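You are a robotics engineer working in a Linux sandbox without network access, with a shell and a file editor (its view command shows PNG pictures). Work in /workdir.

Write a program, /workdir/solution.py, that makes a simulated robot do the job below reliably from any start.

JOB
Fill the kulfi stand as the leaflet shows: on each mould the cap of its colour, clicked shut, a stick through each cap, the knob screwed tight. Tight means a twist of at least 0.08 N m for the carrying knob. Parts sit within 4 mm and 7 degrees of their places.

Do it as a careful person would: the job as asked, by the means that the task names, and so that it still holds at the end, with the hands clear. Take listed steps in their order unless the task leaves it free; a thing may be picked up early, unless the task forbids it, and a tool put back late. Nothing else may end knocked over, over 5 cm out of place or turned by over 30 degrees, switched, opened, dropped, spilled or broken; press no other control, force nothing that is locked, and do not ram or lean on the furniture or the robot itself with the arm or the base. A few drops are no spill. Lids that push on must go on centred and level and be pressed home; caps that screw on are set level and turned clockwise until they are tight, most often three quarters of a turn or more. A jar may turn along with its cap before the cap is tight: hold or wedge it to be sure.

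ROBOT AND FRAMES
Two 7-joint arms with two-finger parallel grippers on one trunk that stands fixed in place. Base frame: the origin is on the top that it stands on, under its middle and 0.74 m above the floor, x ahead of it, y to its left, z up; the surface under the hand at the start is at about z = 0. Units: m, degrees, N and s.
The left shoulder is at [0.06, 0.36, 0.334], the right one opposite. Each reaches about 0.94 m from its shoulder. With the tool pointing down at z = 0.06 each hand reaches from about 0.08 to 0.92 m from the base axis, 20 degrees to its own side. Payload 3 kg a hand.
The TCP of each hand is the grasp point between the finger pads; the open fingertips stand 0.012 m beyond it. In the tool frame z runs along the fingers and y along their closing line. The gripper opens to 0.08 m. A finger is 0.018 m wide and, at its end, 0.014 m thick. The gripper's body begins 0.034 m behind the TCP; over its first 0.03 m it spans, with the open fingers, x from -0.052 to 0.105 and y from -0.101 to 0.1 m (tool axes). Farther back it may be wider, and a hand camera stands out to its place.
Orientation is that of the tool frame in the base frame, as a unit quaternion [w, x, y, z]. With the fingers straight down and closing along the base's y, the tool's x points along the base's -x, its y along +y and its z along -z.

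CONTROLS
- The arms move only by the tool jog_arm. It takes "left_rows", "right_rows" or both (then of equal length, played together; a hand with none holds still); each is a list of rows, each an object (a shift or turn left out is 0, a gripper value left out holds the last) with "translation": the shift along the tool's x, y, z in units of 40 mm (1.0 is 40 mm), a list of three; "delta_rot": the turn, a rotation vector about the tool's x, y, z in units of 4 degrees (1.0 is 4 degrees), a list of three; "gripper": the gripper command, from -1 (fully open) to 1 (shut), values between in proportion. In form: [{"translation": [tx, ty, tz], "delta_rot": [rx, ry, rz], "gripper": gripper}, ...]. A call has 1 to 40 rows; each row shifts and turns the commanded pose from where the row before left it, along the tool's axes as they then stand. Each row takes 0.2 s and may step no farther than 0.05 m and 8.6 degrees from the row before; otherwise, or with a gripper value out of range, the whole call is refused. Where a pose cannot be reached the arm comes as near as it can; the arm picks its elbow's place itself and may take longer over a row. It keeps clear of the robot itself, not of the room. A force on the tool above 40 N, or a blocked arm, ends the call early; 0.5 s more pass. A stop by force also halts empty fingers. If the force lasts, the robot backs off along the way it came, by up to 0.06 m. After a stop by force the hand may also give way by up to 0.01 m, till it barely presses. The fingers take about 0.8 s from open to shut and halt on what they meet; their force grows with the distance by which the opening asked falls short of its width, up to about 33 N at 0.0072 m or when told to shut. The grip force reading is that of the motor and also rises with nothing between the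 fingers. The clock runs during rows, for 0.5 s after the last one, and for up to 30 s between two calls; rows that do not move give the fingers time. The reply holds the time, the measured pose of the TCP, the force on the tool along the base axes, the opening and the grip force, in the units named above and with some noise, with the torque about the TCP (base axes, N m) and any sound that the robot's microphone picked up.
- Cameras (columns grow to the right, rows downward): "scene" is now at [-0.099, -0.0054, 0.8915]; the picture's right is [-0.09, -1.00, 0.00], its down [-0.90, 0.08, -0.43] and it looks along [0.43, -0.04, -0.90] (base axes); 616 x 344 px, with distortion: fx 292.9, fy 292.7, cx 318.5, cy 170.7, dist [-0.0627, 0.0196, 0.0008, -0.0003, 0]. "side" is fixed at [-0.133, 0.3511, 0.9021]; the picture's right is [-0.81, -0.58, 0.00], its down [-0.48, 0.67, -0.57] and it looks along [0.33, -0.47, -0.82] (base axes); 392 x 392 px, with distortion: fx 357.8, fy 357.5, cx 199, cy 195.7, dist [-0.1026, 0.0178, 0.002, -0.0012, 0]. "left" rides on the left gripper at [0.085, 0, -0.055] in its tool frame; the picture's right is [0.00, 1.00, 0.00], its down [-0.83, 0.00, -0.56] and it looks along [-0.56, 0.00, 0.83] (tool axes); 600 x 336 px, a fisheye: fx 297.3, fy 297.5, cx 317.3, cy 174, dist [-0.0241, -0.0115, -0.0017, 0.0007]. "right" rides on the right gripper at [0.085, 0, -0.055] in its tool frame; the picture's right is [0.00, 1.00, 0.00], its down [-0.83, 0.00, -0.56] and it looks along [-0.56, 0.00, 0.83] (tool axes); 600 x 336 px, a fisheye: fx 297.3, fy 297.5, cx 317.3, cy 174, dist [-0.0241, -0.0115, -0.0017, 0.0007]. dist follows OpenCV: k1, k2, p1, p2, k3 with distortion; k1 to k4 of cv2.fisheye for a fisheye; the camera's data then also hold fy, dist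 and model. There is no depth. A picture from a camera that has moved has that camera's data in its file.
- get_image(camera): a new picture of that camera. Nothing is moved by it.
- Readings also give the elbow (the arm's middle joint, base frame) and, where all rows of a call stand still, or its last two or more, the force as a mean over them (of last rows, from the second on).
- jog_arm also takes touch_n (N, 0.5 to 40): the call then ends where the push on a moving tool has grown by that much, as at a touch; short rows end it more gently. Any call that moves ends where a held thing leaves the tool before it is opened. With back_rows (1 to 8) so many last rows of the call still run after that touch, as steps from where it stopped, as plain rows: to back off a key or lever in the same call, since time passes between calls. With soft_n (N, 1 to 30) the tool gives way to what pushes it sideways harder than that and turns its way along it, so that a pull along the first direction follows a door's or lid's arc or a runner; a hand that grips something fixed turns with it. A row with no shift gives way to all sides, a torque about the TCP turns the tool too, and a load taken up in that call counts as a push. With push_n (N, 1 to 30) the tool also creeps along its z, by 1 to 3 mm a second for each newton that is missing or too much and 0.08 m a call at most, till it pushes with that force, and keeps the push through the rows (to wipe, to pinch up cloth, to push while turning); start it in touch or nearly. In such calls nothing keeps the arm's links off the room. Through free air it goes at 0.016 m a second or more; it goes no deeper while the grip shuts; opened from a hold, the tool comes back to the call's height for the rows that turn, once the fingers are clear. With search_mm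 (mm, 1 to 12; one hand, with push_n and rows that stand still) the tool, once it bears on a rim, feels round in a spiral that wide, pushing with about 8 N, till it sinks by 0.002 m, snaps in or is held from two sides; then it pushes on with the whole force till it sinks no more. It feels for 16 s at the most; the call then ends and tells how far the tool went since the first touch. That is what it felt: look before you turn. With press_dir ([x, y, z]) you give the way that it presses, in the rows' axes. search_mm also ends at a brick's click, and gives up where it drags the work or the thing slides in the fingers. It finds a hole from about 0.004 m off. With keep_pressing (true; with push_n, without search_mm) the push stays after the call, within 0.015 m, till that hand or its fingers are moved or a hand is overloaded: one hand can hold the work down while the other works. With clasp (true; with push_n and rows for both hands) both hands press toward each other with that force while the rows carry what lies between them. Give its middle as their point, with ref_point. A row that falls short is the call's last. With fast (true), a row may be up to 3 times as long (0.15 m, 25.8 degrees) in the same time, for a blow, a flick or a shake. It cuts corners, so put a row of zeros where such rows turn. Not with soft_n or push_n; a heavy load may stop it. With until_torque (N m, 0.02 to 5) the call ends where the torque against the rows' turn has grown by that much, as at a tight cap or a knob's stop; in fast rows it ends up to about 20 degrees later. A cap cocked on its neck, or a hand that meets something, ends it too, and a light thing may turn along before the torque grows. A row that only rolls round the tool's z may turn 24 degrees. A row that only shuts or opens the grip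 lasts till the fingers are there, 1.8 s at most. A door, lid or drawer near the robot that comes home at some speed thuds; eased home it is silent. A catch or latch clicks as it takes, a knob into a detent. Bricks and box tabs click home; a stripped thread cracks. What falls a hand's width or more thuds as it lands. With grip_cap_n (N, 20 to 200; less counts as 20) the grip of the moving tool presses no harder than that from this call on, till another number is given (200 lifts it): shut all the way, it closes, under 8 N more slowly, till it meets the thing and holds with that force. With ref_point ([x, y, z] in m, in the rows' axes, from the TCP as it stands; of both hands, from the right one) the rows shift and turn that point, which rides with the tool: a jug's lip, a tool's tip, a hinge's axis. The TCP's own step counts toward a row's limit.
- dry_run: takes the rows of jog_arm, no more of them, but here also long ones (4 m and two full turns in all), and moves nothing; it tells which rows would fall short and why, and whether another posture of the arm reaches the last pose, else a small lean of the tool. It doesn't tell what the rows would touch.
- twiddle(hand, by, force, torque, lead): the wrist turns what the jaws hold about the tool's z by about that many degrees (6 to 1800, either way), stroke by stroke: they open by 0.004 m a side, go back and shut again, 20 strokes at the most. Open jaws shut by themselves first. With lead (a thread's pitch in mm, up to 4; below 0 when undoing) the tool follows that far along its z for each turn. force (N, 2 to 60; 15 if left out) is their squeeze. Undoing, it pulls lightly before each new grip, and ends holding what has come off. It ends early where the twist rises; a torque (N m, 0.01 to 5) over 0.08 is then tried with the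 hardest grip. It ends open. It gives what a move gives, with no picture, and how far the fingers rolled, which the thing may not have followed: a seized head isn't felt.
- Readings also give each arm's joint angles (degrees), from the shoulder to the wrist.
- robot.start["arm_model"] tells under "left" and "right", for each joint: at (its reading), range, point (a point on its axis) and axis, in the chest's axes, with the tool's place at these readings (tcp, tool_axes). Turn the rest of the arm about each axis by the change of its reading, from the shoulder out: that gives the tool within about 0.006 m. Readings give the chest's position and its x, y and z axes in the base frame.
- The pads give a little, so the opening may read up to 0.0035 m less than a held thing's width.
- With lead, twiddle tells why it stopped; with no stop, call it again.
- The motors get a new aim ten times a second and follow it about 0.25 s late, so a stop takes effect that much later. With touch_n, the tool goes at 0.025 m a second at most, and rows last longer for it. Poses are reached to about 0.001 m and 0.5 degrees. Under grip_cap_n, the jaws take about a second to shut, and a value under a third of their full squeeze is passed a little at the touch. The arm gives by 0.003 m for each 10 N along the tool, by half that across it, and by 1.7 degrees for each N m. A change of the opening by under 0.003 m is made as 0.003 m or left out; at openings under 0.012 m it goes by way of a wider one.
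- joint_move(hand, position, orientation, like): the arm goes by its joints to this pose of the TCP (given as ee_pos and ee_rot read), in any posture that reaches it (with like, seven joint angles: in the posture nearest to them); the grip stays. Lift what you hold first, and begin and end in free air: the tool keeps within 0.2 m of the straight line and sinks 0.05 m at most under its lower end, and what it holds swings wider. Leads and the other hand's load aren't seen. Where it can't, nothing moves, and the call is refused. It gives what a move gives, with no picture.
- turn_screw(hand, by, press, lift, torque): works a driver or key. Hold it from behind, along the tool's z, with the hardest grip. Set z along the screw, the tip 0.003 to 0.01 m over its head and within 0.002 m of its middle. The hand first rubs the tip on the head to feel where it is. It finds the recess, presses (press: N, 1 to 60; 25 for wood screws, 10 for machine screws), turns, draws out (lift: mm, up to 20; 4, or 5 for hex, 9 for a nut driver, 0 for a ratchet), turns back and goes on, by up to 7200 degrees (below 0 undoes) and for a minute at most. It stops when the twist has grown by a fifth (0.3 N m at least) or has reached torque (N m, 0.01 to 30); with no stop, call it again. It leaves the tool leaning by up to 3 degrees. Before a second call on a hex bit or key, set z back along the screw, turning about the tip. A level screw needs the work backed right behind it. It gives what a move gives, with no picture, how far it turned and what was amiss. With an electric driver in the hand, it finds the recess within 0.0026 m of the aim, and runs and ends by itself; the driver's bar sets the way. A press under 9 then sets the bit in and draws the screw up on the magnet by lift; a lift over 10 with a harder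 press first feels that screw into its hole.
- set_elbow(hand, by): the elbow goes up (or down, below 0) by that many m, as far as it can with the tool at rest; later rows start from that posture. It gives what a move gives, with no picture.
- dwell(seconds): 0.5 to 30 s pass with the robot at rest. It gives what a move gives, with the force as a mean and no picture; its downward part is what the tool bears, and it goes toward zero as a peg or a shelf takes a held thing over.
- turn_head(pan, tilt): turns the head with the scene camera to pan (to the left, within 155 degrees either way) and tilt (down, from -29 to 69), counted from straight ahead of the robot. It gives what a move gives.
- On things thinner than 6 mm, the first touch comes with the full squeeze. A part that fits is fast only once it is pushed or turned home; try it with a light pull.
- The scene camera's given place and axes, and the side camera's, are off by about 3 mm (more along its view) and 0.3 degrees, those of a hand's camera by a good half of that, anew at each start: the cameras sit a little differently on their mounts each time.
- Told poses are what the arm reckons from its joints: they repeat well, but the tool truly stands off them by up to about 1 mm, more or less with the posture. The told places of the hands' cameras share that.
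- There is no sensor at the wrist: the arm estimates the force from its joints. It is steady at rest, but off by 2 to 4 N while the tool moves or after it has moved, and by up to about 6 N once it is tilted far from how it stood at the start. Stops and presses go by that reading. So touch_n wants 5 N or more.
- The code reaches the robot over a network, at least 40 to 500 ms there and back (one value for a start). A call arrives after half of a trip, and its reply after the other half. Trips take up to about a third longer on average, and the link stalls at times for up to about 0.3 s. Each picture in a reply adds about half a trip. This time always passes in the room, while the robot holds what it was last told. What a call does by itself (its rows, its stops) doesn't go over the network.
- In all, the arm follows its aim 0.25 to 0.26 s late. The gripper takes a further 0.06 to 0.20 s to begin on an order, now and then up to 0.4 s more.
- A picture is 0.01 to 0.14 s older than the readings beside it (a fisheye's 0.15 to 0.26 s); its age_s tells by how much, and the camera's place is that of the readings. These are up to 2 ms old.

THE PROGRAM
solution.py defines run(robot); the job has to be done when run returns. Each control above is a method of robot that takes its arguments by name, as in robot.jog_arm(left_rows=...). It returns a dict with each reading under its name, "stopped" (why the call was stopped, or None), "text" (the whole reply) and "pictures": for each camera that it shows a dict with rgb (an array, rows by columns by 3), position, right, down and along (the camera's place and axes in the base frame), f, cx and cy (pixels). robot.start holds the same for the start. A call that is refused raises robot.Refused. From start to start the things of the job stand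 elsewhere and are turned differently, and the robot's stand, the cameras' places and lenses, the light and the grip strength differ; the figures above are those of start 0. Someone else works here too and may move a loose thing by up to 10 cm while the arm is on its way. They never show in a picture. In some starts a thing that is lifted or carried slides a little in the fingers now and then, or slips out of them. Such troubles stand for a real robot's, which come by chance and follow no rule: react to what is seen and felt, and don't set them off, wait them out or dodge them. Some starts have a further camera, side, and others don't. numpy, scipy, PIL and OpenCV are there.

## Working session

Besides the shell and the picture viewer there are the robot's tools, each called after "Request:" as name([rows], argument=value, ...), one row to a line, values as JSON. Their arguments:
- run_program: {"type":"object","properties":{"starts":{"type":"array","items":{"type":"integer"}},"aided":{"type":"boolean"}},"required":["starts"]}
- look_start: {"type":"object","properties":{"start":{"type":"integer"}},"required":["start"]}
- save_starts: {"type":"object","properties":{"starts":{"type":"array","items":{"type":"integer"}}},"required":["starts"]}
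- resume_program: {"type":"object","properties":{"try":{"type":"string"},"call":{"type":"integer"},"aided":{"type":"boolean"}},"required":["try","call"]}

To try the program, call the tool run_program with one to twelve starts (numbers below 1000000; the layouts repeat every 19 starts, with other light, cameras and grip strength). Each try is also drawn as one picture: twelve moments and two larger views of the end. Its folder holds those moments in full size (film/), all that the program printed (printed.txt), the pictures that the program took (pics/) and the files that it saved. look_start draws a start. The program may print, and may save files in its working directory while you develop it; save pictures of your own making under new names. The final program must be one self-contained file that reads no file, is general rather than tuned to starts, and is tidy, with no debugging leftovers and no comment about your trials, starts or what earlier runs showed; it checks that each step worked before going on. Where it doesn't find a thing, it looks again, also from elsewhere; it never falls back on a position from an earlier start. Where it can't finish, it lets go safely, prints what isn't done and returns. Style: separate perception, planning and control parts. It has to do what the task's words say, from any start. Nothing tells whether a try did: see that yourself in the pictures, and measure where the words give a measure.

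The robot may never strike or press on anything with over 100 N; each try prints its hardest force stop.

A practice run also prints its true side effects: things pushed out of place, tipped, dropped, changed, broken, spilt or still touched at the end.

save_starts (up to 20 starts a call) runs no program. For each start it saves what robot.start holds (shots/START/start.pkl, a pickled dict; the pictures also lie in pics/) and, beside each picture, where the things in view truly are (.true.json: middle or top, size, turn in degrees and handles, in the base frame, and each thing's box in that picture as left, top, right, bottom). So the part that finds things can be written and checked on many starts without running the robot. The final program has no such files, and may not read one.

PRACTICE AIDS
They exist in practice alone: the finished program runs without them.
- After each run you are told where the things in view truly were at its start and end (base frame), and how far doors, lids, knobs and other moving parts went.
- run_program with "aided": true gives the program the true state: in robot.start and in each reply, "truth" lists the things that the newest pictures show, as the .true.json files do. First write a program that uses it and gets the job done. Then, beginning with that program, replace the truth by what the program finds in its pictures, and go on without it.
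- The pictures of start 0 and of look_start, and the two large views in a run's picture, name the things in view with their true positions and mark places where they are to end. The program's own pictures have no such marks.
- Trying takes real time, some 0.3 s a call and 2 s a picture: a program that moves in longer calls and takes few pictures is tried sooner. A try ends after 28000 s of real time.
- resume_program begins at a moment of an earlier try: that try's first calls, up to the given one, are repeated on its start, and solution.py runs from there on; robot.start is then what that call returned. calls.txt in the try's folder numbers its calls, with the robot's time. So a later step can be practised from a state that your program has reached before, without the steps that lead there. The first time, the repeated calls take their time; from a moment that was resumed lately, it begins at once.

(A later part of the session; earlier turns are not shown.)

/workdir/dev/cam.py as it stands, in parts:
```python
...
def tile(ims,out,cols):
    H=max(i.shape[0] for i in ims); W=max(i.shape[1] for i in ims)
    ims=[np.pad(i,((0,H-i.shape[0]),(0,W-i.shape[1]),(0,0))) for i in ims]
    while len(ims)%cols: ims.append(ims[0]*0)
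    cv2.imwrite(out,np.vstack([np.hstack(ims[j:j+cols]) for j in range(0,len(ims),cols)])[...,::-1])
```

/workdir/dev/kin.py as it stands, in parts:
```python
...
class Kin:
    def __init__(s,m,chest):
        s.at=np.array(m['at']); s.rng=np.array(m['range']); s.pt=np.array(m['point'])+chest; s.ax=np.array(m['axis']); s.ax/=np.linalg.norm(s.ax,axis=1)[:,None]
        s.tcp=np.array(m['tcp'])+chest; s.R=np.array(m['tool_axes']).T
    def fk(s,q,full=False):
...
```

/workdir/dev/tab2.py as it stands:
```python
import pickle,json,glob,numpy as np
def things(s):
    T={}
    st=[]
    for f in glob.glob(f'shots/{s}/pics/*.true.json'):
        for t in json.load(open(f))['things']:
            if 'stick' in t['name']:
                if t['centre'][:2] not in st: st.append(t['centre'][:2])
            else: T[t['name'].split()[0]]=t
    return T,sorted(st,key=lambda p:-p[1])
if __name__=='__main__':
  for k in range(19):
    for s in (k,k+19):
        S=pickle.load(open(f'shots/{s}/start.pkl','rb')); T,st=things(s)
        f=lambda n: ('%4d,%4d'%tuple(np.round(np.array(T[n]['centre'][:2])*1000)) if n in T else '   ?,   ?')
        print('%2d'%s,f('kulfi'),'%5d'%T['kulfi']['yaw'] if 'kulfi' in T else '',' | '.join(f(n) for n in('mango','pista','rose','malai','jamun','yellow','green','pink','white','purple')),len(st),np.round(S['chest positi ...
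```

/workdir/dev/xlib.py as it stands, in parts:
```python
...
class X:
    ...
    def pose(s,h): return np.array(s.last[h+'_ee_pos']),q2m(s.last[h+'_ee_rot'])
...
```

```bash
cd /workdir; cat > dev/t1.py <<'E'
import sys,pickle; sys.path.insert(0,'dev')
from cam import *
L6=pickle.load(open('runs/006_start0/log.pkl','rb'));L7=pickle.load(open('runs/007_start0/log.pkl','rb'));L9=pickle.load(open('runs/009_start0/log.pkl','rb'))
ims=[cv2.resize(p['rgb'][::-1,::-1][:,160:410],None,fx=1.9,fy=1.9,interpolation=cv2.INTER_CUBIC) for p in (L7[0],L7[1],L7[4],L7[6],L7[10],L9[4],L9[6],L9[13])]
tile(ims,'dev/a.png',4)
E
python3 dev/t1.py; cat dev/fing2.py | head -60
```

```text
import sys; sys.path.insert(0,'dev')
from dims import *
from scipy.optimize import least_squares
CAMR=np.array([[0,1,0],[-0.8269,0,-0.5624],[-0.5624,0,0.8269]])
def segs(g,half):
    xa,zt,zb,y1,ys,zs=g; out=[]
    for s in(-1,1):
        for a,b in(((xa,.002,zt),(xa,y1-.001,zt)),((xa,y1,zt-.0015),(xa,y1,zb+.0015)),((xa-.002,ys,zb),(-xa+.002,ys,zb)),((-xa,.002,zs),(-xa,y1-.002,zs))):
            t=np.linspace(0,1,10)[:,None]; P=np.array(a)*(1-t)+np.array(b)*t; P[:,1]=(P[:,1]+half)*s; T=(np.array(b)-a)*[1,s,1]; out.append((P,np.tile(T/np.linalg.norm(T),(10,1))))
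    return np.vstack([o[0] for o in out]),np.vstack([o[1] for o in out])
pics=[]
import glob
for f in sorted(glob.glob('shots/*/start.pkl'),key=lambda s:int(s.split('/')[1])):
    d=pickle.load(open(f,'rb'))
    for h in('left','right'):
        v=View(d['pictures'][h]); v.R=CAMR; v.half=d[h+'_gripper_width']/2; pics.append(v)
N=len(pics); g=np.array([.0088,.0095,-.007,.0095,.009,-.007]); D=np.zeros((N,3)); nom=np.array([.085,0,-.055])
for reach in(8,6,4,3,2,2,2):
    data=[]
    for v,d in zip(pics,D):
        v.pos=nom+d; P,T=segs(g,v.half); uv=v.project(P); t=v.project(P+1e-4*T)-uv; t/=np.linalg.norm(t,axis=1)[:,None]; n=np.stack([t[:,1],-t[:,0]],1)
        o,s=search(v,uv,n,reach); data.append((uv+o[:,None]*n,n,np.clip(s/15,0,1)**2))
    def res1(g,d,i):
        v=pics[i]; v.pos=nom+d; tg,n,w=data[i]; return ((v.project(segs(g,v.half)[0])-tg)*n).sum(1)*np.sqrt(w)
    for _ in range(3):
        for i in range(N): D[i]=least_squares(lambda d:res1(g,d/1000,i),D[i]*1000,loss='cauchy',f_scale=reach/4).x/1000
        D-=D.mean(0)
        g=least_squares(lambda gg:np.r_[np.concatenate([res1(gg/1000,D[i],i) for i in range(N)]),(gg[0]-8.8)*30,(gg[2]-gg[5])*0],g*1000,loss='cauchy',f_scale=reach/4).x/1000
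print(g*1000,np.median([np.median(abs(res1(g,D[i],i))) for i in range(N)]))
print(D[0::2].mean(0)*1000,D[0::2].std(0)*1000,D[1::2].mean(0)*1000,D[1::2].std(0)*1000); print((D[:8]*1000).round(2))
ims=[]
for i in(0,5,15,17):
    v=pics[i]; v.pos=nom+D[i]; uv=v.project(segs(g,v.half)[0])
    for u0 in(140,405):
        im=cv2.resize((255*(v.rgb[236:320,u0:u0+90]/255)**0.6).astype(np.uint8),None,fx=4,fy=4,interpolation=cv2.INTER_CUBIC)
        for q in(uv-[u0,236]+.5)*4-.5: cv2.circle(im,(int(round(q[0])),int(round(q[1]))),1,(255,0,0),-1)
        ims.append(im)
tile(ims,'dev/a.png',4)
```

View /workdir/dev/a.png

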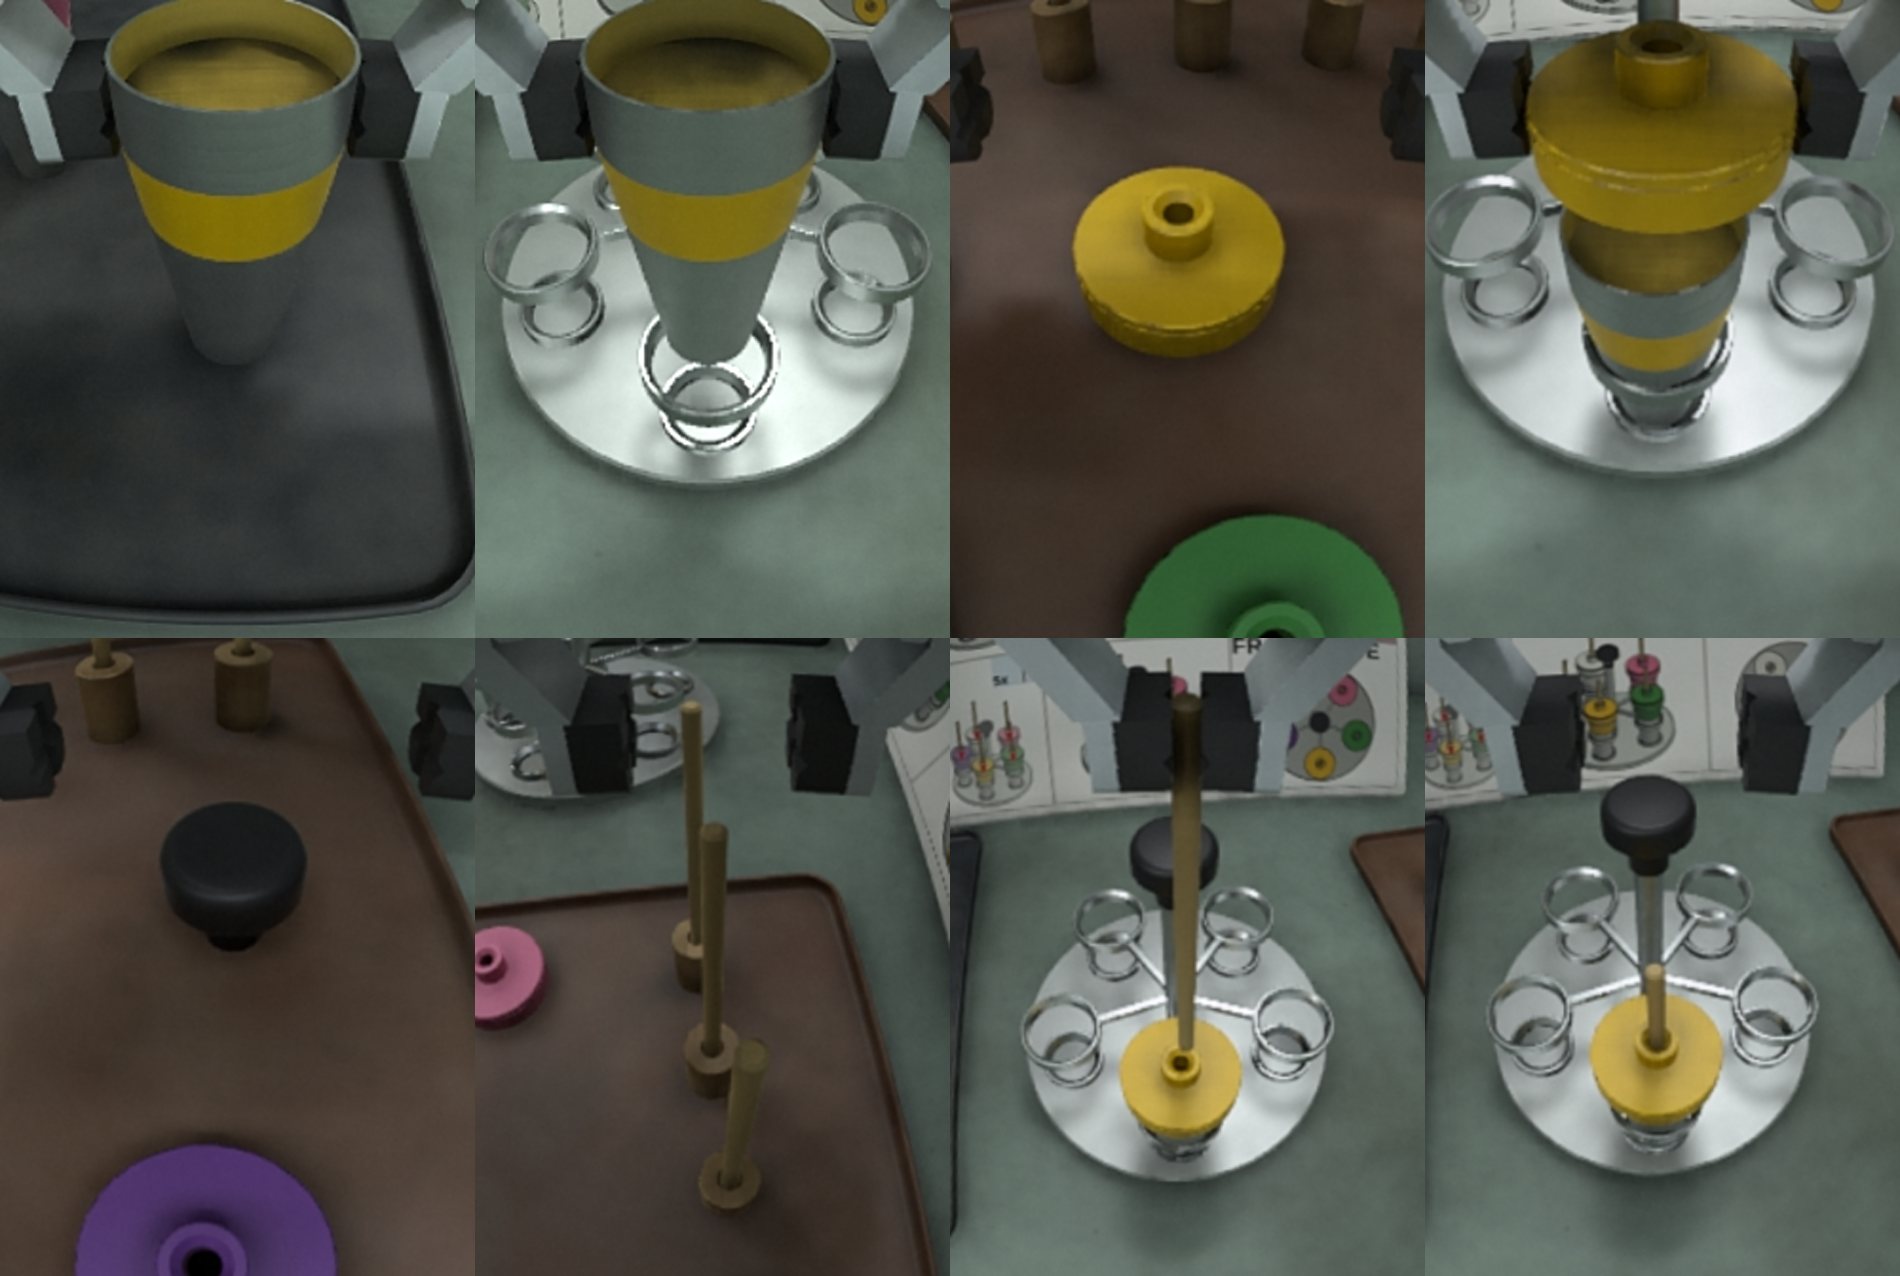

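```bash
mkdir -p /workdir/src && cd /workdir && cat > src/a_model.py <<'E'
"""Fills the kulfi stand as its leaflet shows: moulds, caps, knob, sticks.

The parts of this file: the model of the things, perception, planning, control, and the job.
Lengths are in metres and angles in degrees; places are in the base frame unless told otherwise.
"""
from dataclasses import dataclass, replace

import cv2
import numpy as np
from scipy.optimize import linear_sum_assignment
from scipy.spatial.transform import Rotation

# ======================================================================================
# Model: the things of the job and the hand
# ======================================================================================

HANDS = ("left", "right")
UP = np.array([0.0, 0.0, 1.0])

# The leaflet's view from above, counter-clockwise from the ring at the front.
COLOURS = ("yellow", "green", "pink", "white", "purple")


@dataclass(frozen=True)
class Shape:
    """A round solid, as (height, radius) pairs measured from its foot."""
    outline: tuple            # its outer profile, from the bottom up
    circles: tuple            # the rims and colour borders that show in a picture
    flanks: tuple = ()        # the pieces of the outline whose sides show as straight edges
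    bore: tuple = (1.0, 0.0)  # hollow from this height up, within this radius

    @property
    def height(self):
        return self.outline[-1][0]

    @property
    def radius(self):
        return max(r for _, r in self.outline)


MOULD = Shape(outline=((0.0, 0.0125), (0.051, 0.0188), (0.071, 0.021), (0.088, 0.021)),
              circles=((0.088, 0.021), (0.071, 0.021), (0.051, 0.0188), (0.0, 0.0125)),
              flanks=(0, 1, 2), bore=(0.075, 0.0203))
CAP = Shape(outline=((0.0, 0.025), (0.013, 0.025), (0.0131, 0.008), (0.023, 0.008)),
            circles=((0.0, 0.025), (0.013, 0.025), (0.023, 0.008), (0.0131, 0.008), (0.021, 0.0035)),
            flanks=(0, 2), bore=(0.0, 0.0))
KNOB = Shape(outline=((0.0, 0.0075), (0.0179, 0.0075), (0.018, 0.016), (0.030, 0.016)),
             circles=((0.0, 0.0075), (0.018, 0.016), (0.030, 0.016)), flanks=(0, 2))
STICK = Shape(outline=((0.0, 0.003), (0.14, 0.003)), circles=((0.0, 0.003), (0.14, 0.003)), flanks=(0,))
HOLDER = Shape(outline=((0.0, 0.01), (0.029, 0.01)), circles=((0.0, 0.01), (0.029, 0.01)), flanks=(0,))
DISC = Shape(outline=((0.0, 0.092), (0.009, 0.092)), circles=((0.0, 0.092), (0.009, 0.092)))
RING = Shape(outline=((0.046, 0.0214), (0.054, 0.0214)),
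             circles=((0.046, 0.0214), (0.054, 0.0214), (0.046, 0.0178)), bore=(0.0, 0.0178))
POST = Shape(outline=((0.009, 0.006), (0.135, 0.006), (0.1351, 0.003), (0.147, 0.003)),
             circles=((0.135, 0.006), (0.147, 0.003)), flanks=(0, 2))
RING_CIRCLE = 0.064
E
cat > src/b_vision.py <<'E'


def unit(v):
    return v / np.maximum(np.linalg.norm(v, axis=-1, keepdims=True), 1e-12)


@dataclass
class Body:
    """A shape at a place: its foot and the direction of its axis."""
    shape: Shape
    foot: np.ndarray
    axis: np.ndarray

    def at(self, height):
        return self.foot + height * self.axis

    def moved(self, motion):
        rot, shift = motion
        return Body(self.shape, rot @ self.foot + shift, rot @ self.axis)

    def contains(self, points, skin=0.0004):
        """Whether the points lie inside the solid by more than the skin."""
        rel = points - self.foot
        height = rel @ self.axis
        radius = np.sqrt(np.maximum((rel ** 2).sum(-1) - height ** 2, 0.0))
        heights, radii = zip(*self.shape.outline)
        hollow = (height > self.shape.bore[0]) & (radius < self.shape.bore[1] + skin)
        return ((height > heights[0] + skin) & (height < heights[-1] - skin)
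                & (radius < np.interp(height, heights, radii) - skin) & ~hollow)

    def contour(self, eye, spacing):
        """Points on the body's edges as seen from the eye, and the edges' directions there."""
        rel = eye - self.foot
        eye_height = rel @ self.axis
        sideways = rel - eye_height * self.axis
        front = unit(sideways + 1e-9)
        side = np.cross(self.axis, front)
        points, tangents = [], []
        for height, radius in self.shape.circles:
            count = int(np.clip(2 * np.pi * radius / spacing, 10, 120))
            angle = np.linspace(0, 2 * np.pi, count, endpoint=False)[:, None]
            points.append(self.at(height) + radius * (np.cos(angle) * front + np.sin(angle) * side))
            tangents.append(np.cos(angle) * side - np.sin(angle) * front)
        for i in self.shape.flanks:
            (low, low_radius), (high, high_radius) = self.shape.outline[i:i + 2]
            slope = (high_radius - low_radius) / (high - low)
            cos = (low_radius + slope * (eye_height - low)) / max(np.linalg.norm(sideways), 1e-6)
            if abs(cos) >= 1:
                continue
            for sin in (-np.sqrt(1 - cos ** 2), np.sqrt(1 - cos ** 2)):
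                out = cos * front + sin * side
                start, end = self.at(low) + low_radius * out, self.at(high) + high_radius * out
                seen_length = np.linalg.norm(np.cross(end - start, unit(eye - (start + end) / 2)))
                count = max(int(seen_length / spacing), 1)
                points.append(start + (end - start) * ((np.arange(count) + 0.5) / count)[:, None])
                tangents.append(np.tile(unit(end - start), (count, 1)))
        return np.vstack(points), np.vstack(tangents)


# ======================================================================================
# Perception: pictures, edges, and the fitting of bodies to them
# ======================================================================================

CAMERA_MOUNT = np.array([0.085, 0.0, -0.055])
CAMERA_AXES = np.array([[0.0, 1.0, 0.0], [-0.8269, 0.0, -0.5624], [-0.5624, 0.0, 0.8269]])
# One finger's corners (x, y beyond the pad's face, z) and the straight edges of its pad, tool axes.
FINGER_CORNERS = np.array([[x, y, z] for x in (-0.0105, 0.0105) for y, z in
                           ((0.0, 0.012), (0.0145, 0.012), (0.0, -0.007), (0.034, -0.022), (0.012, -0.034),
                            (0.034, -0.034))])
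PAD_EDGES = np.array([[(0.0088, 0.002, 0.01035), (0.0088, 0.00862, 0.01035)],
                      [(0.0088, 0.00962, 0.00885), (0.0088, 0.00962, -0.00419)],
                      [(0.0068, 0.00761, -0.00569), (-0.0068, 0.00761, -0.00569)],
                      [(-0.0088, 0.002, -0.00467), (-0.0088, 0.00762, -0.00467)]])
STILL = (np.eye(3), np.zeros(3))
TRIALS = np.random.default_rng(0).standard_normal((1200, 6))


class View:
    """A picture of a hand camera, with the place it was taken from."""

    def __init__(self, picture, tcp, opening, mount):
        self.rgb = np.asarray(picture["rgb"], np.float32)
        self.axes = np.array([picture["right"], picture["down"], picture["along"]], float)
        self.focal = np.array([picture["f"], picture["fy"]], float)
        self.centre = np.array([picture["cx"], picture["cy"]], float)
        self.distortion = np.array(picture["dist"], float)
        self.tcp = np.array(tcp, float)
        self.tool = self.axes.T @ CAMERA_AXES
        self.eye = self.tcp + self.tool @ mount
        self.opening = opening
        smooth = cv2.GaussianBlur(self.rgb, (0, 0), 0.7)
        self.gradient = [cv2.Scharr(smooth, cv2.CV_32F, dx, 1 - dx) / 32 for dx in (1, 0)]
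        grain = np.median(np.linalg.norm(self.gradient[0], axis=2))
        self.faint = 1.2 + 1.5 * grain
        self.free = self._free_pixels()

    def _free_pixels(self):
        """Where the picture shows the room: inside the lens's circle and beside the fingers."""
        free = np.zeros(self.rgb.shape[:2], np.uint8)
        cv2.circle(free, tuple(int(c) for c in self.centre), int(self.focal[0]), 1, -1)
        free[:2], free[-2:], free[:, :2], free[:, -2:] = 0, 0, 0, 0
        for side in (-1, 1):
            corners = (FINGER_CORNERS + [0, self.opening / 2, 0]) * [1, side, 1]
            outline = self.project(self.tcp + corners @ self.tool.T)
            cv2.fillConvexPoly(free, cv2.convexHull(np.round(outline).astype(np.int32)), 0)
        return free.astype(bool)

    def project(self, points):
        local = (points - self.eye) @ self.axes.T
        off_axis = np.hypot(local[..., 0], local[..., 1]) + 1e-12
        angle = np.arctan2(off_axis, local[..., 2])
        bent = angle * np.polyval([*self.distortion[::-1], 1.0], np.minimum(angle, 1.3) ** 2)
        return local[..., :2] * (bent / off_axis)[..., None] * self.focal + self.centre

    def rays(self, pixels):
        flat = (pixels - self.centre) / self.focal
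        bent = np.linalg.norm(flat, axis=-1) + 1e-12
        angle = bent
        for _ in range(4):
            angle = bent / np.polyval([*self.distortion[::-1], 1.0], angle ** 2)
        return np.concatenate([flat * (np.sin(angle) / bent)[..., None], np.cos(angle)[..., None]], -1) @ self.axes

    def on_plane(self, pixels, height):
        rays = self.rays(pixels)
        return self.eye + rays * ((height - self.eye[2]) / np.minimum(rays[..., 2], -1e-3))[..., None]

    def shows(self, points, bodies=()):
        """Which of the points are in the picture and hidden neither by a finger nor by a body."""
        column, row = np.round(self.project(points)).astype(int).T
        seen = self.free[np.clip(row, 0, self.free.shape[0] - 1), np.clip(column, 0, self.free.shape[1] - 1)]
        towards = unit(self.eye - points)
        for body in bodies:
            reach = np.hypot(body.shape.height / 2, body.shape.radius)
            middle = body.at(body.shape.height / 2) - points
            along = (middle * towards).sum(1)
            near = seen & (along > -reach) & (np.linalg.norm(np.cross(middle, towards), axis=1) < reach)
            if near.any():
                steps = np.maximum(along[near, None] + np.arange(-reach, reach, 0.0012), 0.0)
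                seen[near] = ~body.contains(points[near, None] + steps[..., None] * towards[near, None]).any(1)
        return seen

    def sample(self, image, pixels):
        pixels = pixels.astype(np.float32)
        return cv2.remap(image, pixels[..., 0], pixels[..., 1], cv2.INTER_LINEAR)

    def edges_across(self, pixels, normals, reach, keep=6):
        """The offsets (px) along each normal at which an edge crosses it, and how clear each is (0 to 1)."""
        offsets = np.arange(-reach - 1, reach + 1.01, 0.5)
        along = normals[:, ::-1] * [1, -1]
        line = pixels[:, None] + offsets[:, None] * normals[:, None]
        gx, gy = (sum(self.sample(g, line + k * along[:, None]) for k in (-1, 0, 1)) / 3 for g in self.gradient)
        across = np.linalg.norm(gx * normals[:, None, :1] + gy * normals[:, None, 1:], axis=2)
        lengthwise = np.linalg.norm(gx * along[:, None, :1] + gy * along[:, None, 1:], axis=2)
        smooth = across[:, :-2] + 2 * across[:, 1:-1] + across[:, 2:]
        before, here, after = smooth[:, :-2], smooth[:, 1:-1], smooth[:, 2:]
        strength = np.maximum(across - 1.5 * lengthwise, 0)[:, 2:-2] * ((here > before) & (here >= after))
        place = offsets[2:-2] + 0.25 * (before - after) / np.minimum(before - 2 * here + after, -1e-6)
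        best = np.argsort(-strength, axis=1)[:, :keep]
        strength = np.take_along_axis(strength, best, 1)
        return np.take_along_axis(place, best, 1), strength ** 2 / (strength ** 2 + self.faint ** 2)


def visible_contour(view, bodies, others=()):
    """The edge points of the bodies that the view shows, with the edges' directions."""
    spacing = 3.5 * np.linalg.norm(bodies[0].at(bodies[0].shape.height / 2) - view.eye) / view.focal[0]
    points, tangents = (np.vstack(part) for part in zip(*(body.contour(view.eye, spacing) for body in bodies)))
    seen = view.shows(points, [*bodies, *others])
    return points[seen], tangents[seen]


def image_normals(view, points, tangents):
    pixels = view.project(points)
    along = unit(view.project(points + 1e-5 * tangents) - pixels)
    return pixels, along[:, ::-1] * [1, -1]


def fit_motion(view, contour, pivot, frame, spread, reach):
    """The rigid motion that lays a contour onto the picture's edges, and the share of it that they bear out.

    contour(motion) gives points and directions. spread tells how far the motion is expected to go: three
    shifts along the frame's axes (m) and three turns about them through the pivot (degrees). The search
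    begins reach pixels wide and narrows down.
    """
    scale = np.r_[spread[:3], np.radians(spread[3:])]
    state, motion, support = np.zeros(6), STILL, 0.0
    widths = [w for w in (3.0, 1.6, 0.9) if w <= reach / 3.5] + [0.6, 0.6]
    for width in widths:
        points, tangents = contour(motion)
        if len(points) < 12:
            return motion, 0.0
        pixels, normals = image_normals(view, points, tangents)
        pull = np.stack([((view.project(points + 1e-5 * axis) - pixels) * normals).sum(1) / 1e-5
                         for axis in np.eye(3)], 1)
        lever = points - (motion[0] @ pivot + motion[1])
        jacobian = np.hstack([pull @ frame, np.cross(lever, pull) @ frame]) * scale
        offsets, clarity = view.edges_across(pixels, normals, reach)
        weight = 60.0 / len(points)
        step = np.zeros(6)
        if width > 0.6:
            stiffness = jacobian.T @ jacobian / len(points) / (0.4 * reach) ** 2 + np.eye(6) / 1.5 ** 2
            trials = np.vstack([step, TRIALS @ np.linalg.cholesky(np.linalg.inv(stiffness)).T * (scale > 0)])
            miss = ((trials @ jacobian.T)[..., None] - offsets).astype(np.float32) / width
            score = (clarity * np.maximum(1 - miss ** 2 / 6, 0) ** 3).max(2).sum(1)
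            step = trials[np.argmax(weight * score - 0.5 * ((state + trials) ** 2).sum(1))]
        for _ in range(4):
            miss = offsets - (jacobian @ step)[:, None]
            match = clarity * np.exp(-0.5 * (miss / width) ** 2)
            miss = np.take_along_axis(miss, match.argmax(1)[:, None], 1)[:, 0]
            trust = match.max(1) * weight / width ** 2
            step = step + np.linalg.solve(jacobian.T @ (jacobian * trust[:, None]) + np.eye(6),
                                          jacobian.T @ (trust * miss) - state - step)
        state = state + step
        rot = Rotation.from_rotvec(frame @ (state * scale)[3:]).as_matrix()
        motion = rot, pivot + frame @ (state * scale)[:3] - rot @ pivot
        support, reach = match.max(1).mean(), max(2.5 * width, 2.0)
    return motion, support


def fit_bodies(view, bodies, spread, reach, others=(), pivot=None, frame=np.eye(3)):
    """Fits bodies that move as one; gives their motion and the share of their contour that is borne out."""
    def contour(motion):
        return visible_contour(view, [body.moved(motion) for body in bodies], others)

    return fit_motion(view, contour, bodies[0].foot if pivot is None else pivot, frame, np.array(spread), reach)


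def find_mount(view):
    """Where the camera truly sits in the tool's axes, from where the finger pads show; and the fit's support."""
    share = np.linspace(0, 1, 10)[:, None, None]
    pad = (PAD_EDGES[:, 0] + share * (PAD_EDGES[:, 1] - PAD_EDGES[:, 0])).reshape(-1, 3) + [0, view.opening / 2, 0]
    along = np.tile(unit(PAD_EDGES[:, 1] - PAD_EDGES[:, 0]), (10, 1))
    points = view.tcp + np.vstack([pad, pad * [1, -1, 1]]) @ view.tool.T
    tangents = np.vstack([along, along * [1, -1, 1]]) @ view.tool.T
    (_, shift), support = fit_motion(view, lambda motion: (points + motion[1], tangents), view.tcp, view.tool,
                                     np.array([0.002, 0.002, 0.002, 0, 0, 0]), 14)
    return (view.eye - shift - view.tcp) @ view.tool, support
E
cat > dev/vt.py <<'E'
import sys,pickle,glob,json,time
import numpy as np
np.set_printoptions(precision=4,suppress=True,linewidth=200)
src=''.join(open(f).read() for f in sorted(glob.glob('/workdir/src/[a-z]_*.py')))
open('/workdir/dev/sol.py','w').write(src)
sys.path.insert(0,'/workdir/dev')
from sol import *
import sol
def tile(ims,out='/workdir/dev/a.png',cols=4):
    H=max(i.shape[0] for i in ims); W=max(i.shape[1] for i in ims)
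    ims=[np.pad(i,((0,H-i.shape[0]),(0,W-i.shape[1]),(0,0))) for i in ims]
    while len(ims)%cols: ims.append(ims[0]*0)
    cv2.imwrite(out,np.vstack([np.hstack(ims[j:j+cols]) for j in range(0,len(ims),cols)])[...,::-1])
def draw(v,pts,size=450,label='',full=False,pad=8,gamma=0.75):
    if not isinstance(pts,list): pts=[pts]
    uv=[v.project(p) for p in pts if len(p)]; H,W=v.rgb.shape[:2]
    if full or not uv: lo,hi=np.array([0,0]),np.array([W,H])
    else:
        a=np.vstack(uv); lo=np.clip(a.min(0)-pad,0,[W-8,H-8]).astype(int); hi=np.clip(a.max(0)+pad,lo+8,[W,H]).astype(int)
    z=size/max(hi-lo); im=(255*(v.rgb[lo[1]:hi[1],lo[0]:hi[0]]/255)**gamma).astype(np.uint8); im=cv2.resize(im,None,fx=z,fy=z,interpolation=cv2.INTER_CUBIC)
    for u,c in zip(uv,[(255,0,0),(0,255,255),(255,0,255),(0,255,0),(255,128,0)]*20):
        for q in (u-lo+0.5)*z-0.5: cv2.circle(im,(int(round(q[0])),int(round(q[1]))),1,c,-1)
    im=np.ascontiguousarray(im[::-1,::-1]); cv2.putText(im,label,(3,14),0,0.45,(255,255,0),1); return im
def logview(p,mount=CAMERA_MOUNT):
    h=p['cam']; return View(p,p['read'][h+'_ee_pos'],p['read'][h+'_gripper_width'],mount)
def startview(S,h,mount=CAMERA_MOUNT): return View(S['pictures'][h],S[h+'_ee_pos'],0.08,mount)
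E
cat > dev/t2.py <<'E'
from vt import *
L=pickle.load(open('runs/006_start0/log.pkl','rb'))
for i,p in enumerate(L):
    if p['cam'] in HANDS:
        t=time.time(); v=logview(p); m,s=find_mount(v); print(i,p['cam'],v.opening,((m-CAMERA_MOUNT)*1000).round(2),round(s,2),round(time.time()-t,3),round(v.faint,2))
for s in range(12):
    S=pickle.load(open(f'shots/{s}/start.pkl','rb'))
    for h in HANDS:
        v=startview(S,h); m,q=find_mount(v); print(s,h,S[h+'_gripper_width'],((m-CAMERA_MOUNT)*1000).round(2),round(q,2),round(v.faint,2))
E
python3 dev/t2.py
```

```text
0 left 0.0799 [-0.8   0.2   1.07] 0.89 0.077 2.84
1 left 0.0799 [-0.74  0.2   1.11] 0.75 0.056 3.61
2 left 0.0799 [-0.76  0.22  1.07] 0.92 0.05 3.25
3 left 0.0799 [-0.79  0.21  1.09] 0.89 0.05 3.39
4 left 0.0799 [-0.74  0.23  1.05] 0.92 0.05 3.46
5 left 0.0799 [-0.75  0.23  1.05] 0.88 0.05 3.16
6 left 0.0799 [-0.74  0.24  1.03] 0.9 0.051 3.04
7 left 0.0799 [-0.75  0.23  1.05] 0.91 0.053 2.8
8 left 0.0799 [-0.77  0.21  1.05] 0.78 0.053 2.88
9 left 0.0799 [-0.77  0.21  1.09] 0.9 0.052 2.71
10 left 0.0799 [-0.75  0.15  1.01] 0.88 0.052 2.59
11 left 0.0799 [-0.8   0.19  1.11] 0.81 0.052 2.74
12 right 0.0799 [0.89 0.9  0.24] 0.82 0.052 3.02
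13 right 0.0799 [0.98 0.89 0.24] 0.8 0.051 3.12
14 right 0.0799 [0.92 0.9  0.21] 0.69 0.051 2.86
15 right 0.0799 [0.93 0.89 0.2 ] 0.85 0.05 3.05
16 right 0.0799 [0.89 0.86 0.23] 0.89 0.053 2.95
17 right 0.0799 [0.88 0.87 0.28] 0.83 0.051 2.64
18 right 0.0799 [0.91 0.84 0.24] 0.9 0.051 2.78
19 right 0.0799 [0.91 0.9  0.21] 0.85 0.05 2.51
20 right 0.0799 [0.87 0.9  0.22] 0.89 0.051 2.45
21 right 0.0799 [0.88 0.9  0.21] 0.9 0.051 2.65
22 right 0.0799 [0.92 0.87 0.19] 0.86 0.052 2.33
23 right 0.0799 [0.91 0.9  0.21] 0.9 0.052 2.26
24 right 0.0799 [0.9  0.91 0.21] 0.88 0.052 2.13
25 right 0.0799 [0.91 0.92 0.24] 0.84 0.052 2.2
26 right 0.0799 [0.91 0.89 0.23] 0.86 0.052 2.37
27 right 0.0799 [0.92 0.87 0.22] 0.83 0.052 2.21
28 right 0.0799 [0.89 0.85 0.32] 0.86 0.053 2.34
29 right 0.0799 [0.91 0.9  0.24] 0.74 0.052 2.54
30 right 0.0799 [0.9  0.89 0.23] 0.74 0.052 2.6
0 left 0.0799 [-0.73  0.2   1.04] 0.91 2.67
0 right 0.0799 [1.   0.87 0.15] 0.9 2.67
1 left 0.08 [-1.77  0.95  3.92] 0.92 2.27
1 right 0.08 [-1.67 -2.71  3.27] 0.95 2.55
2 left 0.0801 [-0.19 -0.03  0.32] 0.88 2.78
2 right 0.0801 [-2.17  2.74  1.74] 0.93 3.28
3 left 0.08 [-0.31  0.43  0.62] 0.84 2.62
3 right 0.08 [ 0.68 -0.3  -3.5 ] 0.84 2.84
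4 left 0.0801 [ 2.25 -1.61 -1.02] 0.91 3.91
4 right 0.0801 [ 0.19 -1.01  2.27] 0.96 2.11
5 left 0.0799 [ 1.54 -0.44 -3.58] 0.87 2.51
5 right 0.0799 [ 1.01  0.99 -1.79] 0.84 2.62
6 left 0.08 [-2.43  2.06  0.57] 0.91 3.04
6 right 0.08 [-0.4   1.1  -0.44] 0.94 2.79
7 left 0.08 [ 0.42 -1.46  0.96] 0.9 3.34
7 right 0.08 [-1.62 -0.66 -0.18] 0.93 3.29
8 left 0.0799 [ 0.86 -1.34  0.59] 0.96 2.71
8 right 0.0799 [ 0.98  1.2  -1.23] 0.81 3.43
9 left 0.08 [ 1.96 -0.15 -2.18] 0.88 2.99
9 right 0.08 [ 1.56  0.05 -3.76] 0.89 2.69
10 left 0.0799 [-1.83  1.63 -0.21] 0.92 3.47
10 right 0.0799 [ 1.76 -0.78  0.87] 0.84 2.78
11 left 0.0801 [-3.18 -0.18  1.59] 0.85 2.67
11 right 0.0801 [-0.12  0.37 -0.44] 0.81 2.92
```

```bash
cd /workdir && cat > src/d_planning.py <<'E'


# ======================================================================================
# Planning: tool poses, the arms' kinematics, clearances, and the choice of a way
# ======================================================================================
# A pose is [x, y, z, yaw, pitch]: at yaw 0 and pitch 0 the fingers point down and the hand's camera is on
# the robot's side; pitch tips the fingers towards the camera's side.

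TRAVEL_HEIGHT = 0.30
LIMIT_MARGIN = 4.0


def turns_about(axis, angles):
    cross = np.cross(np.eye(3), axis)
    angles = np.radians(angles)[..., None, None]
    return np.eye(3) + np.sin(angles) * cross + (1 - np.cos(angles)) * (cross @ cross)


def tool_axes(poses):
    return turns_about(UP, poses[..., 3]) @ np.diag([-1.0, 1.0, -1.0]) @ turns_about([0, 1.0, 0], poses[..., 4])


def pose_of(position, axes):
    return np.r_[position, np.degrees([np.arctan2(-axes[0, 1], axes[1, 1]), np.arctan2(axes[2, 0], -axes[2, 2])])]


def wrap(angle):
    return (angle + 180.0) % 360.0 - 180.0


def at_height(poses, height):
    raised = np.array(poses, float)
    raised[..., 2] = height
    return raised


def distance_to_segment(points, start, end):
    span = end - start
    share = np.clip(((points - start) * span).sum(-1) / (span ** 2).sum(-1), 0, 1)
    return np.linalg.norm(points - start - share[..., None] * span, axis=-1)


def hand_underside(opening):
    """Points on the lower faces of fingers, gripper body and camera, in the tool's axes."""
    def patch(x0, x1, y0, y1, z0, z1):
        x, y = np.meshgrid(np.linspace(x0, x1, 2 + int((x1 - x0) / 0.009)),
                           np.linspace(y0, y1, 2 + int((y1 - y0) / 0.009)))
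        return np.stack([x, y, z0 + (z1 - z0) * (y - y0) / (y1 - y0)], -1).reshape(-1, 3)

    pad = opening / 2
    finger = np.vstack([patch(-0.009, 0.009, pad, pad + 0.014, 0.012, 0.012),
                        patch(-0.01, 0.01, pad + 0.014, pad + 0.034, -0.002, -0.022)])
    return np.vstack([finger, finger * [1, -1, 1], patch(-0.031, 0.031, -0.101, 0.101, -0.034, -0.034),
                      patch(-0.052, -0.036, -0.03, 0.03, -0.034, -0.034),
                      patch(0.04, 0.105, -0.035, 0.035, -0.034, -0.034)])


def room_clearance(points):
    """How far points are from the table top, the leaning leaflet and the wall behind it."""
    leaflet = np.maximum((0.55 + 0.55 * points[..., 2] - points[..., 0]) * 0.87, points[..., 2] - 0.27)
    return np.minimum.reduce([points[..., 2], leaflet, 0.74 - points[..., 0]])


def column_clearance(points, columns):
    """How far points are from the nearest of the upright columns (x, y, radius, top)."""
    gap = np.full(points.shape[:-1], 1.0)
    for x, y, radius, top in columns:
        beside = np.hypot(points[..., 0] - x, points[..., 1] - y) - radius
        gap = np.minimum(gap, np.maximum(beside, points[..., 2] - top))
    return gap


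def hand_clearance(poses, opening, columns):
    """How far the hand stays from the columns and the room at each pose, and on its way straight down to it."""
    points = poses[:, None, :3] + hand_underside(opening) @ tool_axes(poses).transpose(0, 2, 1)
    return np.minimum(column_clearance(points, columns), room_clearance(points + 0.01 * UP)).min(1)


class Arm:
    """One arm's kinematics, for many postures (joint angles) at once."""

    HAND_CORNERS = np.array([[x, y, z] for z in (-0.04, -0.09) for x, y in
                             ((0.0, -0.085), (0.0, 0.085), (-0.035, 0.0), (0.088, 0.0))] + [[0.0, 0.0, 0.0]])
    NATURAL = np.array([[-100, 100], [-45, 50], [-100, 100], [70, 165], [-150, 150], [-10, 110], [-45, -45]])

    def __init__(self, model, chest):
        self.reference = np.array(model["at"], float)
        self.limits = np.array(model["range"], float)
        self.pivots = np.array(model["point"]) + chest
        self.axes = unit(np.array(model["axis"], float))
        self.tcp = np.array(model["tcp"]) + chest
        self.tool = np.array(model["tool_axes"], float).T
        self.base = self.pivots[0]

    def frames(self, postures):
        """The joints' pivots and axes, the TCP and the tool's axes."""
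        rot, shift = np.tile(np.eye(3), (len(postures), 1, 1)), np.zeros((len(postures), 3))
        pivots, axes = [], []
        for pivot, axis, angle in zip(self.pivots, self.axes, (postures - self.reference).T):
            pivots.append(rot @ pivot + shift)
            axes.append(rot @ axis)
            rot = rot @ turns_about(axis, angle)
            shift = pivots[-1] - rot @ pivot
        return np.stack(pivots, 1), np.stack(axes, 1), rot @ self.tcp + shift, rot @ self.tool

    def reach(self, postures, poses, steps, any_yaw=False):
        """Moves to the poses by least joint motion, as the robot does; gives the postures and what they miss by."""
        wanted = tool_axes(poses)
        for step in range(steps + 1):
            pivots, axes, tcp, tool = self.frames(postures)
            turn = np.cross(tool, wanted, axis=1)
            error = np.hstack([poses[:, :3] - tcp, turn[..., 2] if any_yaw else turn.sum(2) / 2])
            if step == steps:
                upside_down = (tool[..., 2] * wanted[..., 2]).sum(1) < 0
                return postures, np.abs(error).max(1) + upside_down
            jacobian = np.concatenate([np.cross(axes, tcp[:, None] - pivots), axes], 2)
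            gram = jacobian.transpose(0, 2, 1) @ jacobian + 2e-5 * np.eye(6)
            change = np.degrees(jacobian @ np.linalg.solve(gram, error[..., None]))[..., 0]
            postures = postures + change / np.maximum(np.abs(change).max(1, keepdims=True) / 20, 1)

    def way(self, start, end, count):
        """Poses from start to end (left out: the start), bent round the arm's base."""
        def polar(poses):
            flat = poses[..., :2] - self.base[:2]
            return np.concatenate([np.linalg.norm(flat, axis=-1)[..., None],
                                   np.arctan2(flat[..., 1:], flat[..., :1]), poses[..., 2:]], -1)

        share = np.linspace(0, 1, count + 1)[1:].reshape(-1, *[1] * np.ndim(start))
        way = polar(start) + share * (polar(end) - polar(start))
        way[..., :2] = self.base[:2] + way[..., :1] * np.stack([np.cos(way[..., 1]), np.sin(way[..., 1])], -1)
        return way

    def strain(self, postures, columns=()):
        """A cost that grows near joint limits, the robot's own parts and the room; infinite beyond them."""
        pivots, _, tcp, tool = self.frames(postures)
        shoulder, elbow, wrist, flange = (pivots[:, [i]] for i in (0, 3, 5, 6))
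        hand = tcp[:, None] + self.HAND_CORNERS @ tool.transpose(0, 2, 1)
        links = np.concatenate([elbow, (elbow + wrist) / 2, (elbow + 3 * wrist) / 4, wrist, flange], 1)
        parts = np.concatenate([hand, links], 1)
        girth = np.r_[np.full(hand.shape[1], 0.02), np.full(links.shape[1], 0.062)]
        other_base = self.base * [1, -1, 1]
        gap = np.minimum.reduce([
            distance_to_segment(parts, self.base * [1, 1, 0], self.base) - 0.078,
            distance_to_segment(parts, other_base * [1, 1, 0], other_base) - 0.09,
            distance_to_segment(parts, np.array([0.04, 0.0, 0.0]), np.array([-0.1, 0.0, 0.9])) - 0.07]) - girth
        gap = np.minimum.reduce([gap.min(1),
                                 (distance_to_segment(hand, shoulder, elbow) - 0.1).min(1),
                                 (np.minimum(room_clearance(links), column_clearance(links, columns)) - 0.075).min(1)])
        slack = np.minimum(postures - self.limits[:, 0], self.limits[:, 1] - postures)
        slack[:, 3] = np.minimum(slack[:, 3], postures[:, 3] - 33.0)
        cost = np.exp(-gap / 0.015) + np.exp(-(slack.min(1) - LIMIT_MARGIN) / 5)
        return np.where((gap > 0) & (slack.min(1) > LIMIT_MARGIN), cost, np.inf)

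    def follow(self, postures, start, end, columns=()):
        """Plays the ways from start to end; gives the last postures and each way's worst strain."""
        span = np.abs(end - start).max(0) / [0.04, 0.04, 0.04, 15.0, 15.0]
        postures, worst = postures.copy(), np.zeros(len(postures))
        for poses in self.way(start, end, int(span.max()) + 2):
            live = np.isfinite(worst)
            postures[live], miss = self.reach(postures[live], poses[live], 3)
            worst[live] = np.where(miss < 0.002, np.maximum(worst[live], self.strain(postures[live], columns)), np.inf)
        return postures, worst

    def postures_at(self, poses):
        """A spread of postures for each of the poses, which share their position; and which pose each is for."""
        seeds = np.random.default_rng(1).uniform(*self.NATURAL.T, (240, 7))
        seeds[:120, [2, 4]] *= 0.3
        tipped = np.repeat(poses[:1], len(seeds), 0)
        tipped[:, 3:] = poses[np.arange(len(seeds)) % len(poses), 3:]
        seeds, miss = self.reach(seeds, tipped, 25, any_yaw=True)
        seeds = seeds[(miss < 0.05) & (seeds[:, 3] > 25)]
        seeds = seeds[np.argsort(np.abs(seeds[:, [2, 4]]).sum(1))]
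        seeds = seeds[np.sort(np.unique(np.round(seeds[:, [0, 2, 4]] / 22), axis=0, return_index=True)[1])][:60]
        index = np.tile(np.arange(len(poses)), len(seeds))
        postures = np.repeat(seeds, len(poses), 0)
        _, axes, _, tool = self.frames(postures)
        wanted = tool_axes(poses[index])[..., 1]
        roll = np.arctan2((np.cross(tool[..., 1], wanted) * axes[:, 6]).sum(1), (tool[..., 1] * wanted).sum(1))
        middle = self.limits[6].mean()
        postures[:, 6] = middle + wrap(postures[:, 6] + np.degrees(roll) - middle)
        postures, miss = self.reach(postures, poses[index], 8)
        return postures[miss < 0.001], index[miss < 0.001]


def awkwardness(postures):
    """A small cost for an elbow or a wrist that is swung aside."""
    return ((postures[:, 2] / 120) ** 2 + (postures[:, 4] / 150) ** 2) / 2


@dataclass
class Plan:
    """How one hand gets to a pose: the posture to take above it, and what that and all that follows costs."""
    hand: str
    pose: np.ndarray
    posture: np.ndarray
    cost: float


def plan_carries(arm, postures, starts, ends, costs, columns):
    """For each start, the best of the end poses (each kept at the start's pitch) to go over to and sink to.

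    Gives those poses, with the yaw unwrapped the way the hand is to turn, and the ways' costs.
    """
    each = 2 * len(ends)
    postures, starts = np.repeat(postures, each, 0), np.repeat(starts, each, 0)
    goals = np.tile(np.repeat(ends, 2, 0), (len(starts) // each, 1))
    turn = wrap(goals[:, 3] - starts[:, 3])
    turn[1::2] -= 360 * np.sign(turn[1::2] + 1e-9)
    goals[:, 3] = starts[:, 3] + turn
    over = at_height(goals, starts[:, 2])
    total = np.tile(np.repeat(costs, 2), len(starts) // each) + np.abs(turn) / 500
    live = np.abs(turn) < 290
    total[~live] = np.inf
    postures, across = arm.follow(postures[live], starts[live], over[live], columns)
    postures, down = arm.follow(postures, over[live], goals[live], columns)
    total[live] += across + down + awkwardness(postures)
    best = total.reshape(-1, each).argmin(1) + np.arange(0, len(total), each)
    return goals[best], total[best]


def plan_approaches(hand, arm, poses, costs, columns, onward=None):
    """Plans for coming straight down to one of the poses, best first.

    onward(postures, poses) gives the cost of what is to follow from there.
    """
    postures, index = arm.postures_at(poses)
    cost = costs[index] + awkwardness(postures) + arm.strain(postures, columns)
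    keep = np.argsort(cost)[:min(400, np.isfinite(cost).sum())]
    if not len(keep):
        return []
    postures, poses, cost = postures[keep], poses[index[keep]], cost[keep]
    above, rise = arm.follow(postures, poses, at_height(poses, TRAVEL_HEIGHT), columns)
    cost = cost + rise
    keep = np.argsort(cost)[:min(80, np.isfinite(cost).sum())]
    if onward and len(keep):
        cost[keep] += onward(postures[keep], poses[keep])
    return [Plan(hand, poses[i], above[i], cost[i]) for i in sorted(keep, key=cost.__getitem__) if cost[i] < np.inf]
E
cat > dev/t3.py <<'E'
from vt import *
from tab2 import things
def cols(T,st,skip):
    c=[]
    for n,t in T.items():
        if n==skip: continue
        x,y=t['centre'][:2]
        if n=='kulfi': c+=[(x,y,0.006,0.147),(x,y,0.09,0.113)]
        else: c.append((x,y,t['size'][0]/2,t['foot_top_z'][1]))
    return c+[(x,y,0.005,0.144) for x,y in st]
names=dict(mango=0,pista=1,rose=2,malai=3,jamun=4,yellow=0,green=1,pink=2,white=3,purple=4)
for s in map(int,sys.argv[1:]):
    S=pickle.load(open(f'shots/{s}/start.pkl','rb')); T,st=things(s)
    print(s,[np.round(S[h+'_ee_pos'],2) for h in HANDS])
    arms={h:Arm(S['arm_model'][h],np.array(S['chest position'])) for h in HANDS}
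    sx,sy=T['kulfi']['centre'][:2]; d=(T['kulfi']['yaw']-90-180+36)%72-36
    for n,k in names.items():
        t=time.time(); mould=T[n]['size'][2]>0.05; x,y=T[n]['centre'][:2]; z=T[n]['foot_top_z'][0]+(0.079 if mould else 0.0145); C=cols(T,st,n)
        a=d+72*k; ring=np.array([sx,sy])-0.064*np.array([np.cos(np.radians(a)),np.sin(np.radians(a))])
        out=[]
        for h in HANDS:
          for pitch in (0,15,-15):
            poses=np.array([[x,y,z+(0.002 if pitch else 0),yaw,pitch] for yaw in range(-180,180,15)],float)
            cl=hand_clearance(poses,0.07,C); poses=poses[cl>0.006]
            if not len(poses): continue
            ends=np.array([[*ring,0.091 if mould else 0.1045,a+dv,pitch] for dv in(0,-18,18)])
            def onward(q,p):
                up=at_height(p,0.26 if mould else 0.2); q,c=arms[h].follow(q,p,up,C); return plan_carries(arms[h],q,up,ends,np.array([0,.3,.3]),C)[1]
            pl=plan_approaches(h,arms[h],poses,np.zeros(len(poses)),C,onward)
            if pl: out.append('%s p%d yaw%d c%.2f n%d %s'%(h[0],pitch,pl[0].pose[3],pl[0].cost,len(pl),pl[0].posture.round().astype(int).tolist() if pitch==0 else ''))
            if pl and pl[0].cost<1: break
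        print('  %-7s r %.3f %.3f'%(n,np.hypot(x-.06,y-.36),np.hypot(x-.06,y+.36)),'%.1fs'%(time.time()-t),' | '.join(out))
E
python3 dev/t3.py 0 14 5
```

```text
0 [array([0.67, 0.01, 0.31]), array([ 0.38, -0.38,  0.31])]
  mango   r 0.345 0.534 1.7s r p-15 yaw0 c2.05 n2 
  pista   r 0.392 0.742 1.9s 
  rose    r 0.363 0.631 1.9s 
  malai   r 0.459 0.613 2.1s 
  jamun   r 0.190 0.571 1.2s 
  yellow  r 0.794 0.278 0.4s 
  green   r 0.783 0.192 0.8s l p-15 yaw-45 c3.40 n9 
  pink    r 0.713 0.278 0.7s l p-15 yaw-45 c1.49 n11 
  white   r 0.699 0.188 0.9s l p-15 yaw-120 c1.09 n43 
  purple  r 0.867 0.238 0.3s 
14 [array([0.54, 0.02, 0.33]), array([ 0.44, -0.42,  0.34])]
  mango   r 0.332 0.536 1.8s 
  pista   r 0.372 0.744 2.0s r p-15 yaw150 c2.99 n1 
  rose    r 0.345 0.634 1.8s 
  malai   r 0.468 0.585 2.0s 
  jamun   r 0.194 0.651 1.4s 
  yellow  r 0.772 0.264 0.5s 
  green   r 0.759 0.176 0.8s 
  pink    r 0.691 0.273 0.4s 
  white   r 0.676 0.184 1.0s l p-15 yaw-120 c1.07 n45 
  purple  r 0.844 0.214 0.4s 
5 [array([0.67, 0.21, 0.29]), array([ 0.56, -0.21,  0.32])]
  mango   r 0.283 0.617 1.7s 
  pista   r 0.372 0.824 1.4s 
  rose    r 0.321 0.713 1.9s 
  malai   r 0.454 0.680 1.6s 
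  jamun   r 0.209 0.812 0.9s 
  yellow  r 0.693 0.288 0.9s 
  green   r 0.667 0.202 1.1s l p-15 yaw135 c1.84 n44 
  pink    r 0.619 0.329 1.4s l p-15 yaw-45 c1.49 n51  | r p-15 yaw-60 c3.32 n7 
  white   r 0.588 0.253 1.1s l p-15 yaw-135 c1.05 n80 
  purple  r 0.751 0.191 1.0s l p-15 yaw-45 c1.64 n47 
```

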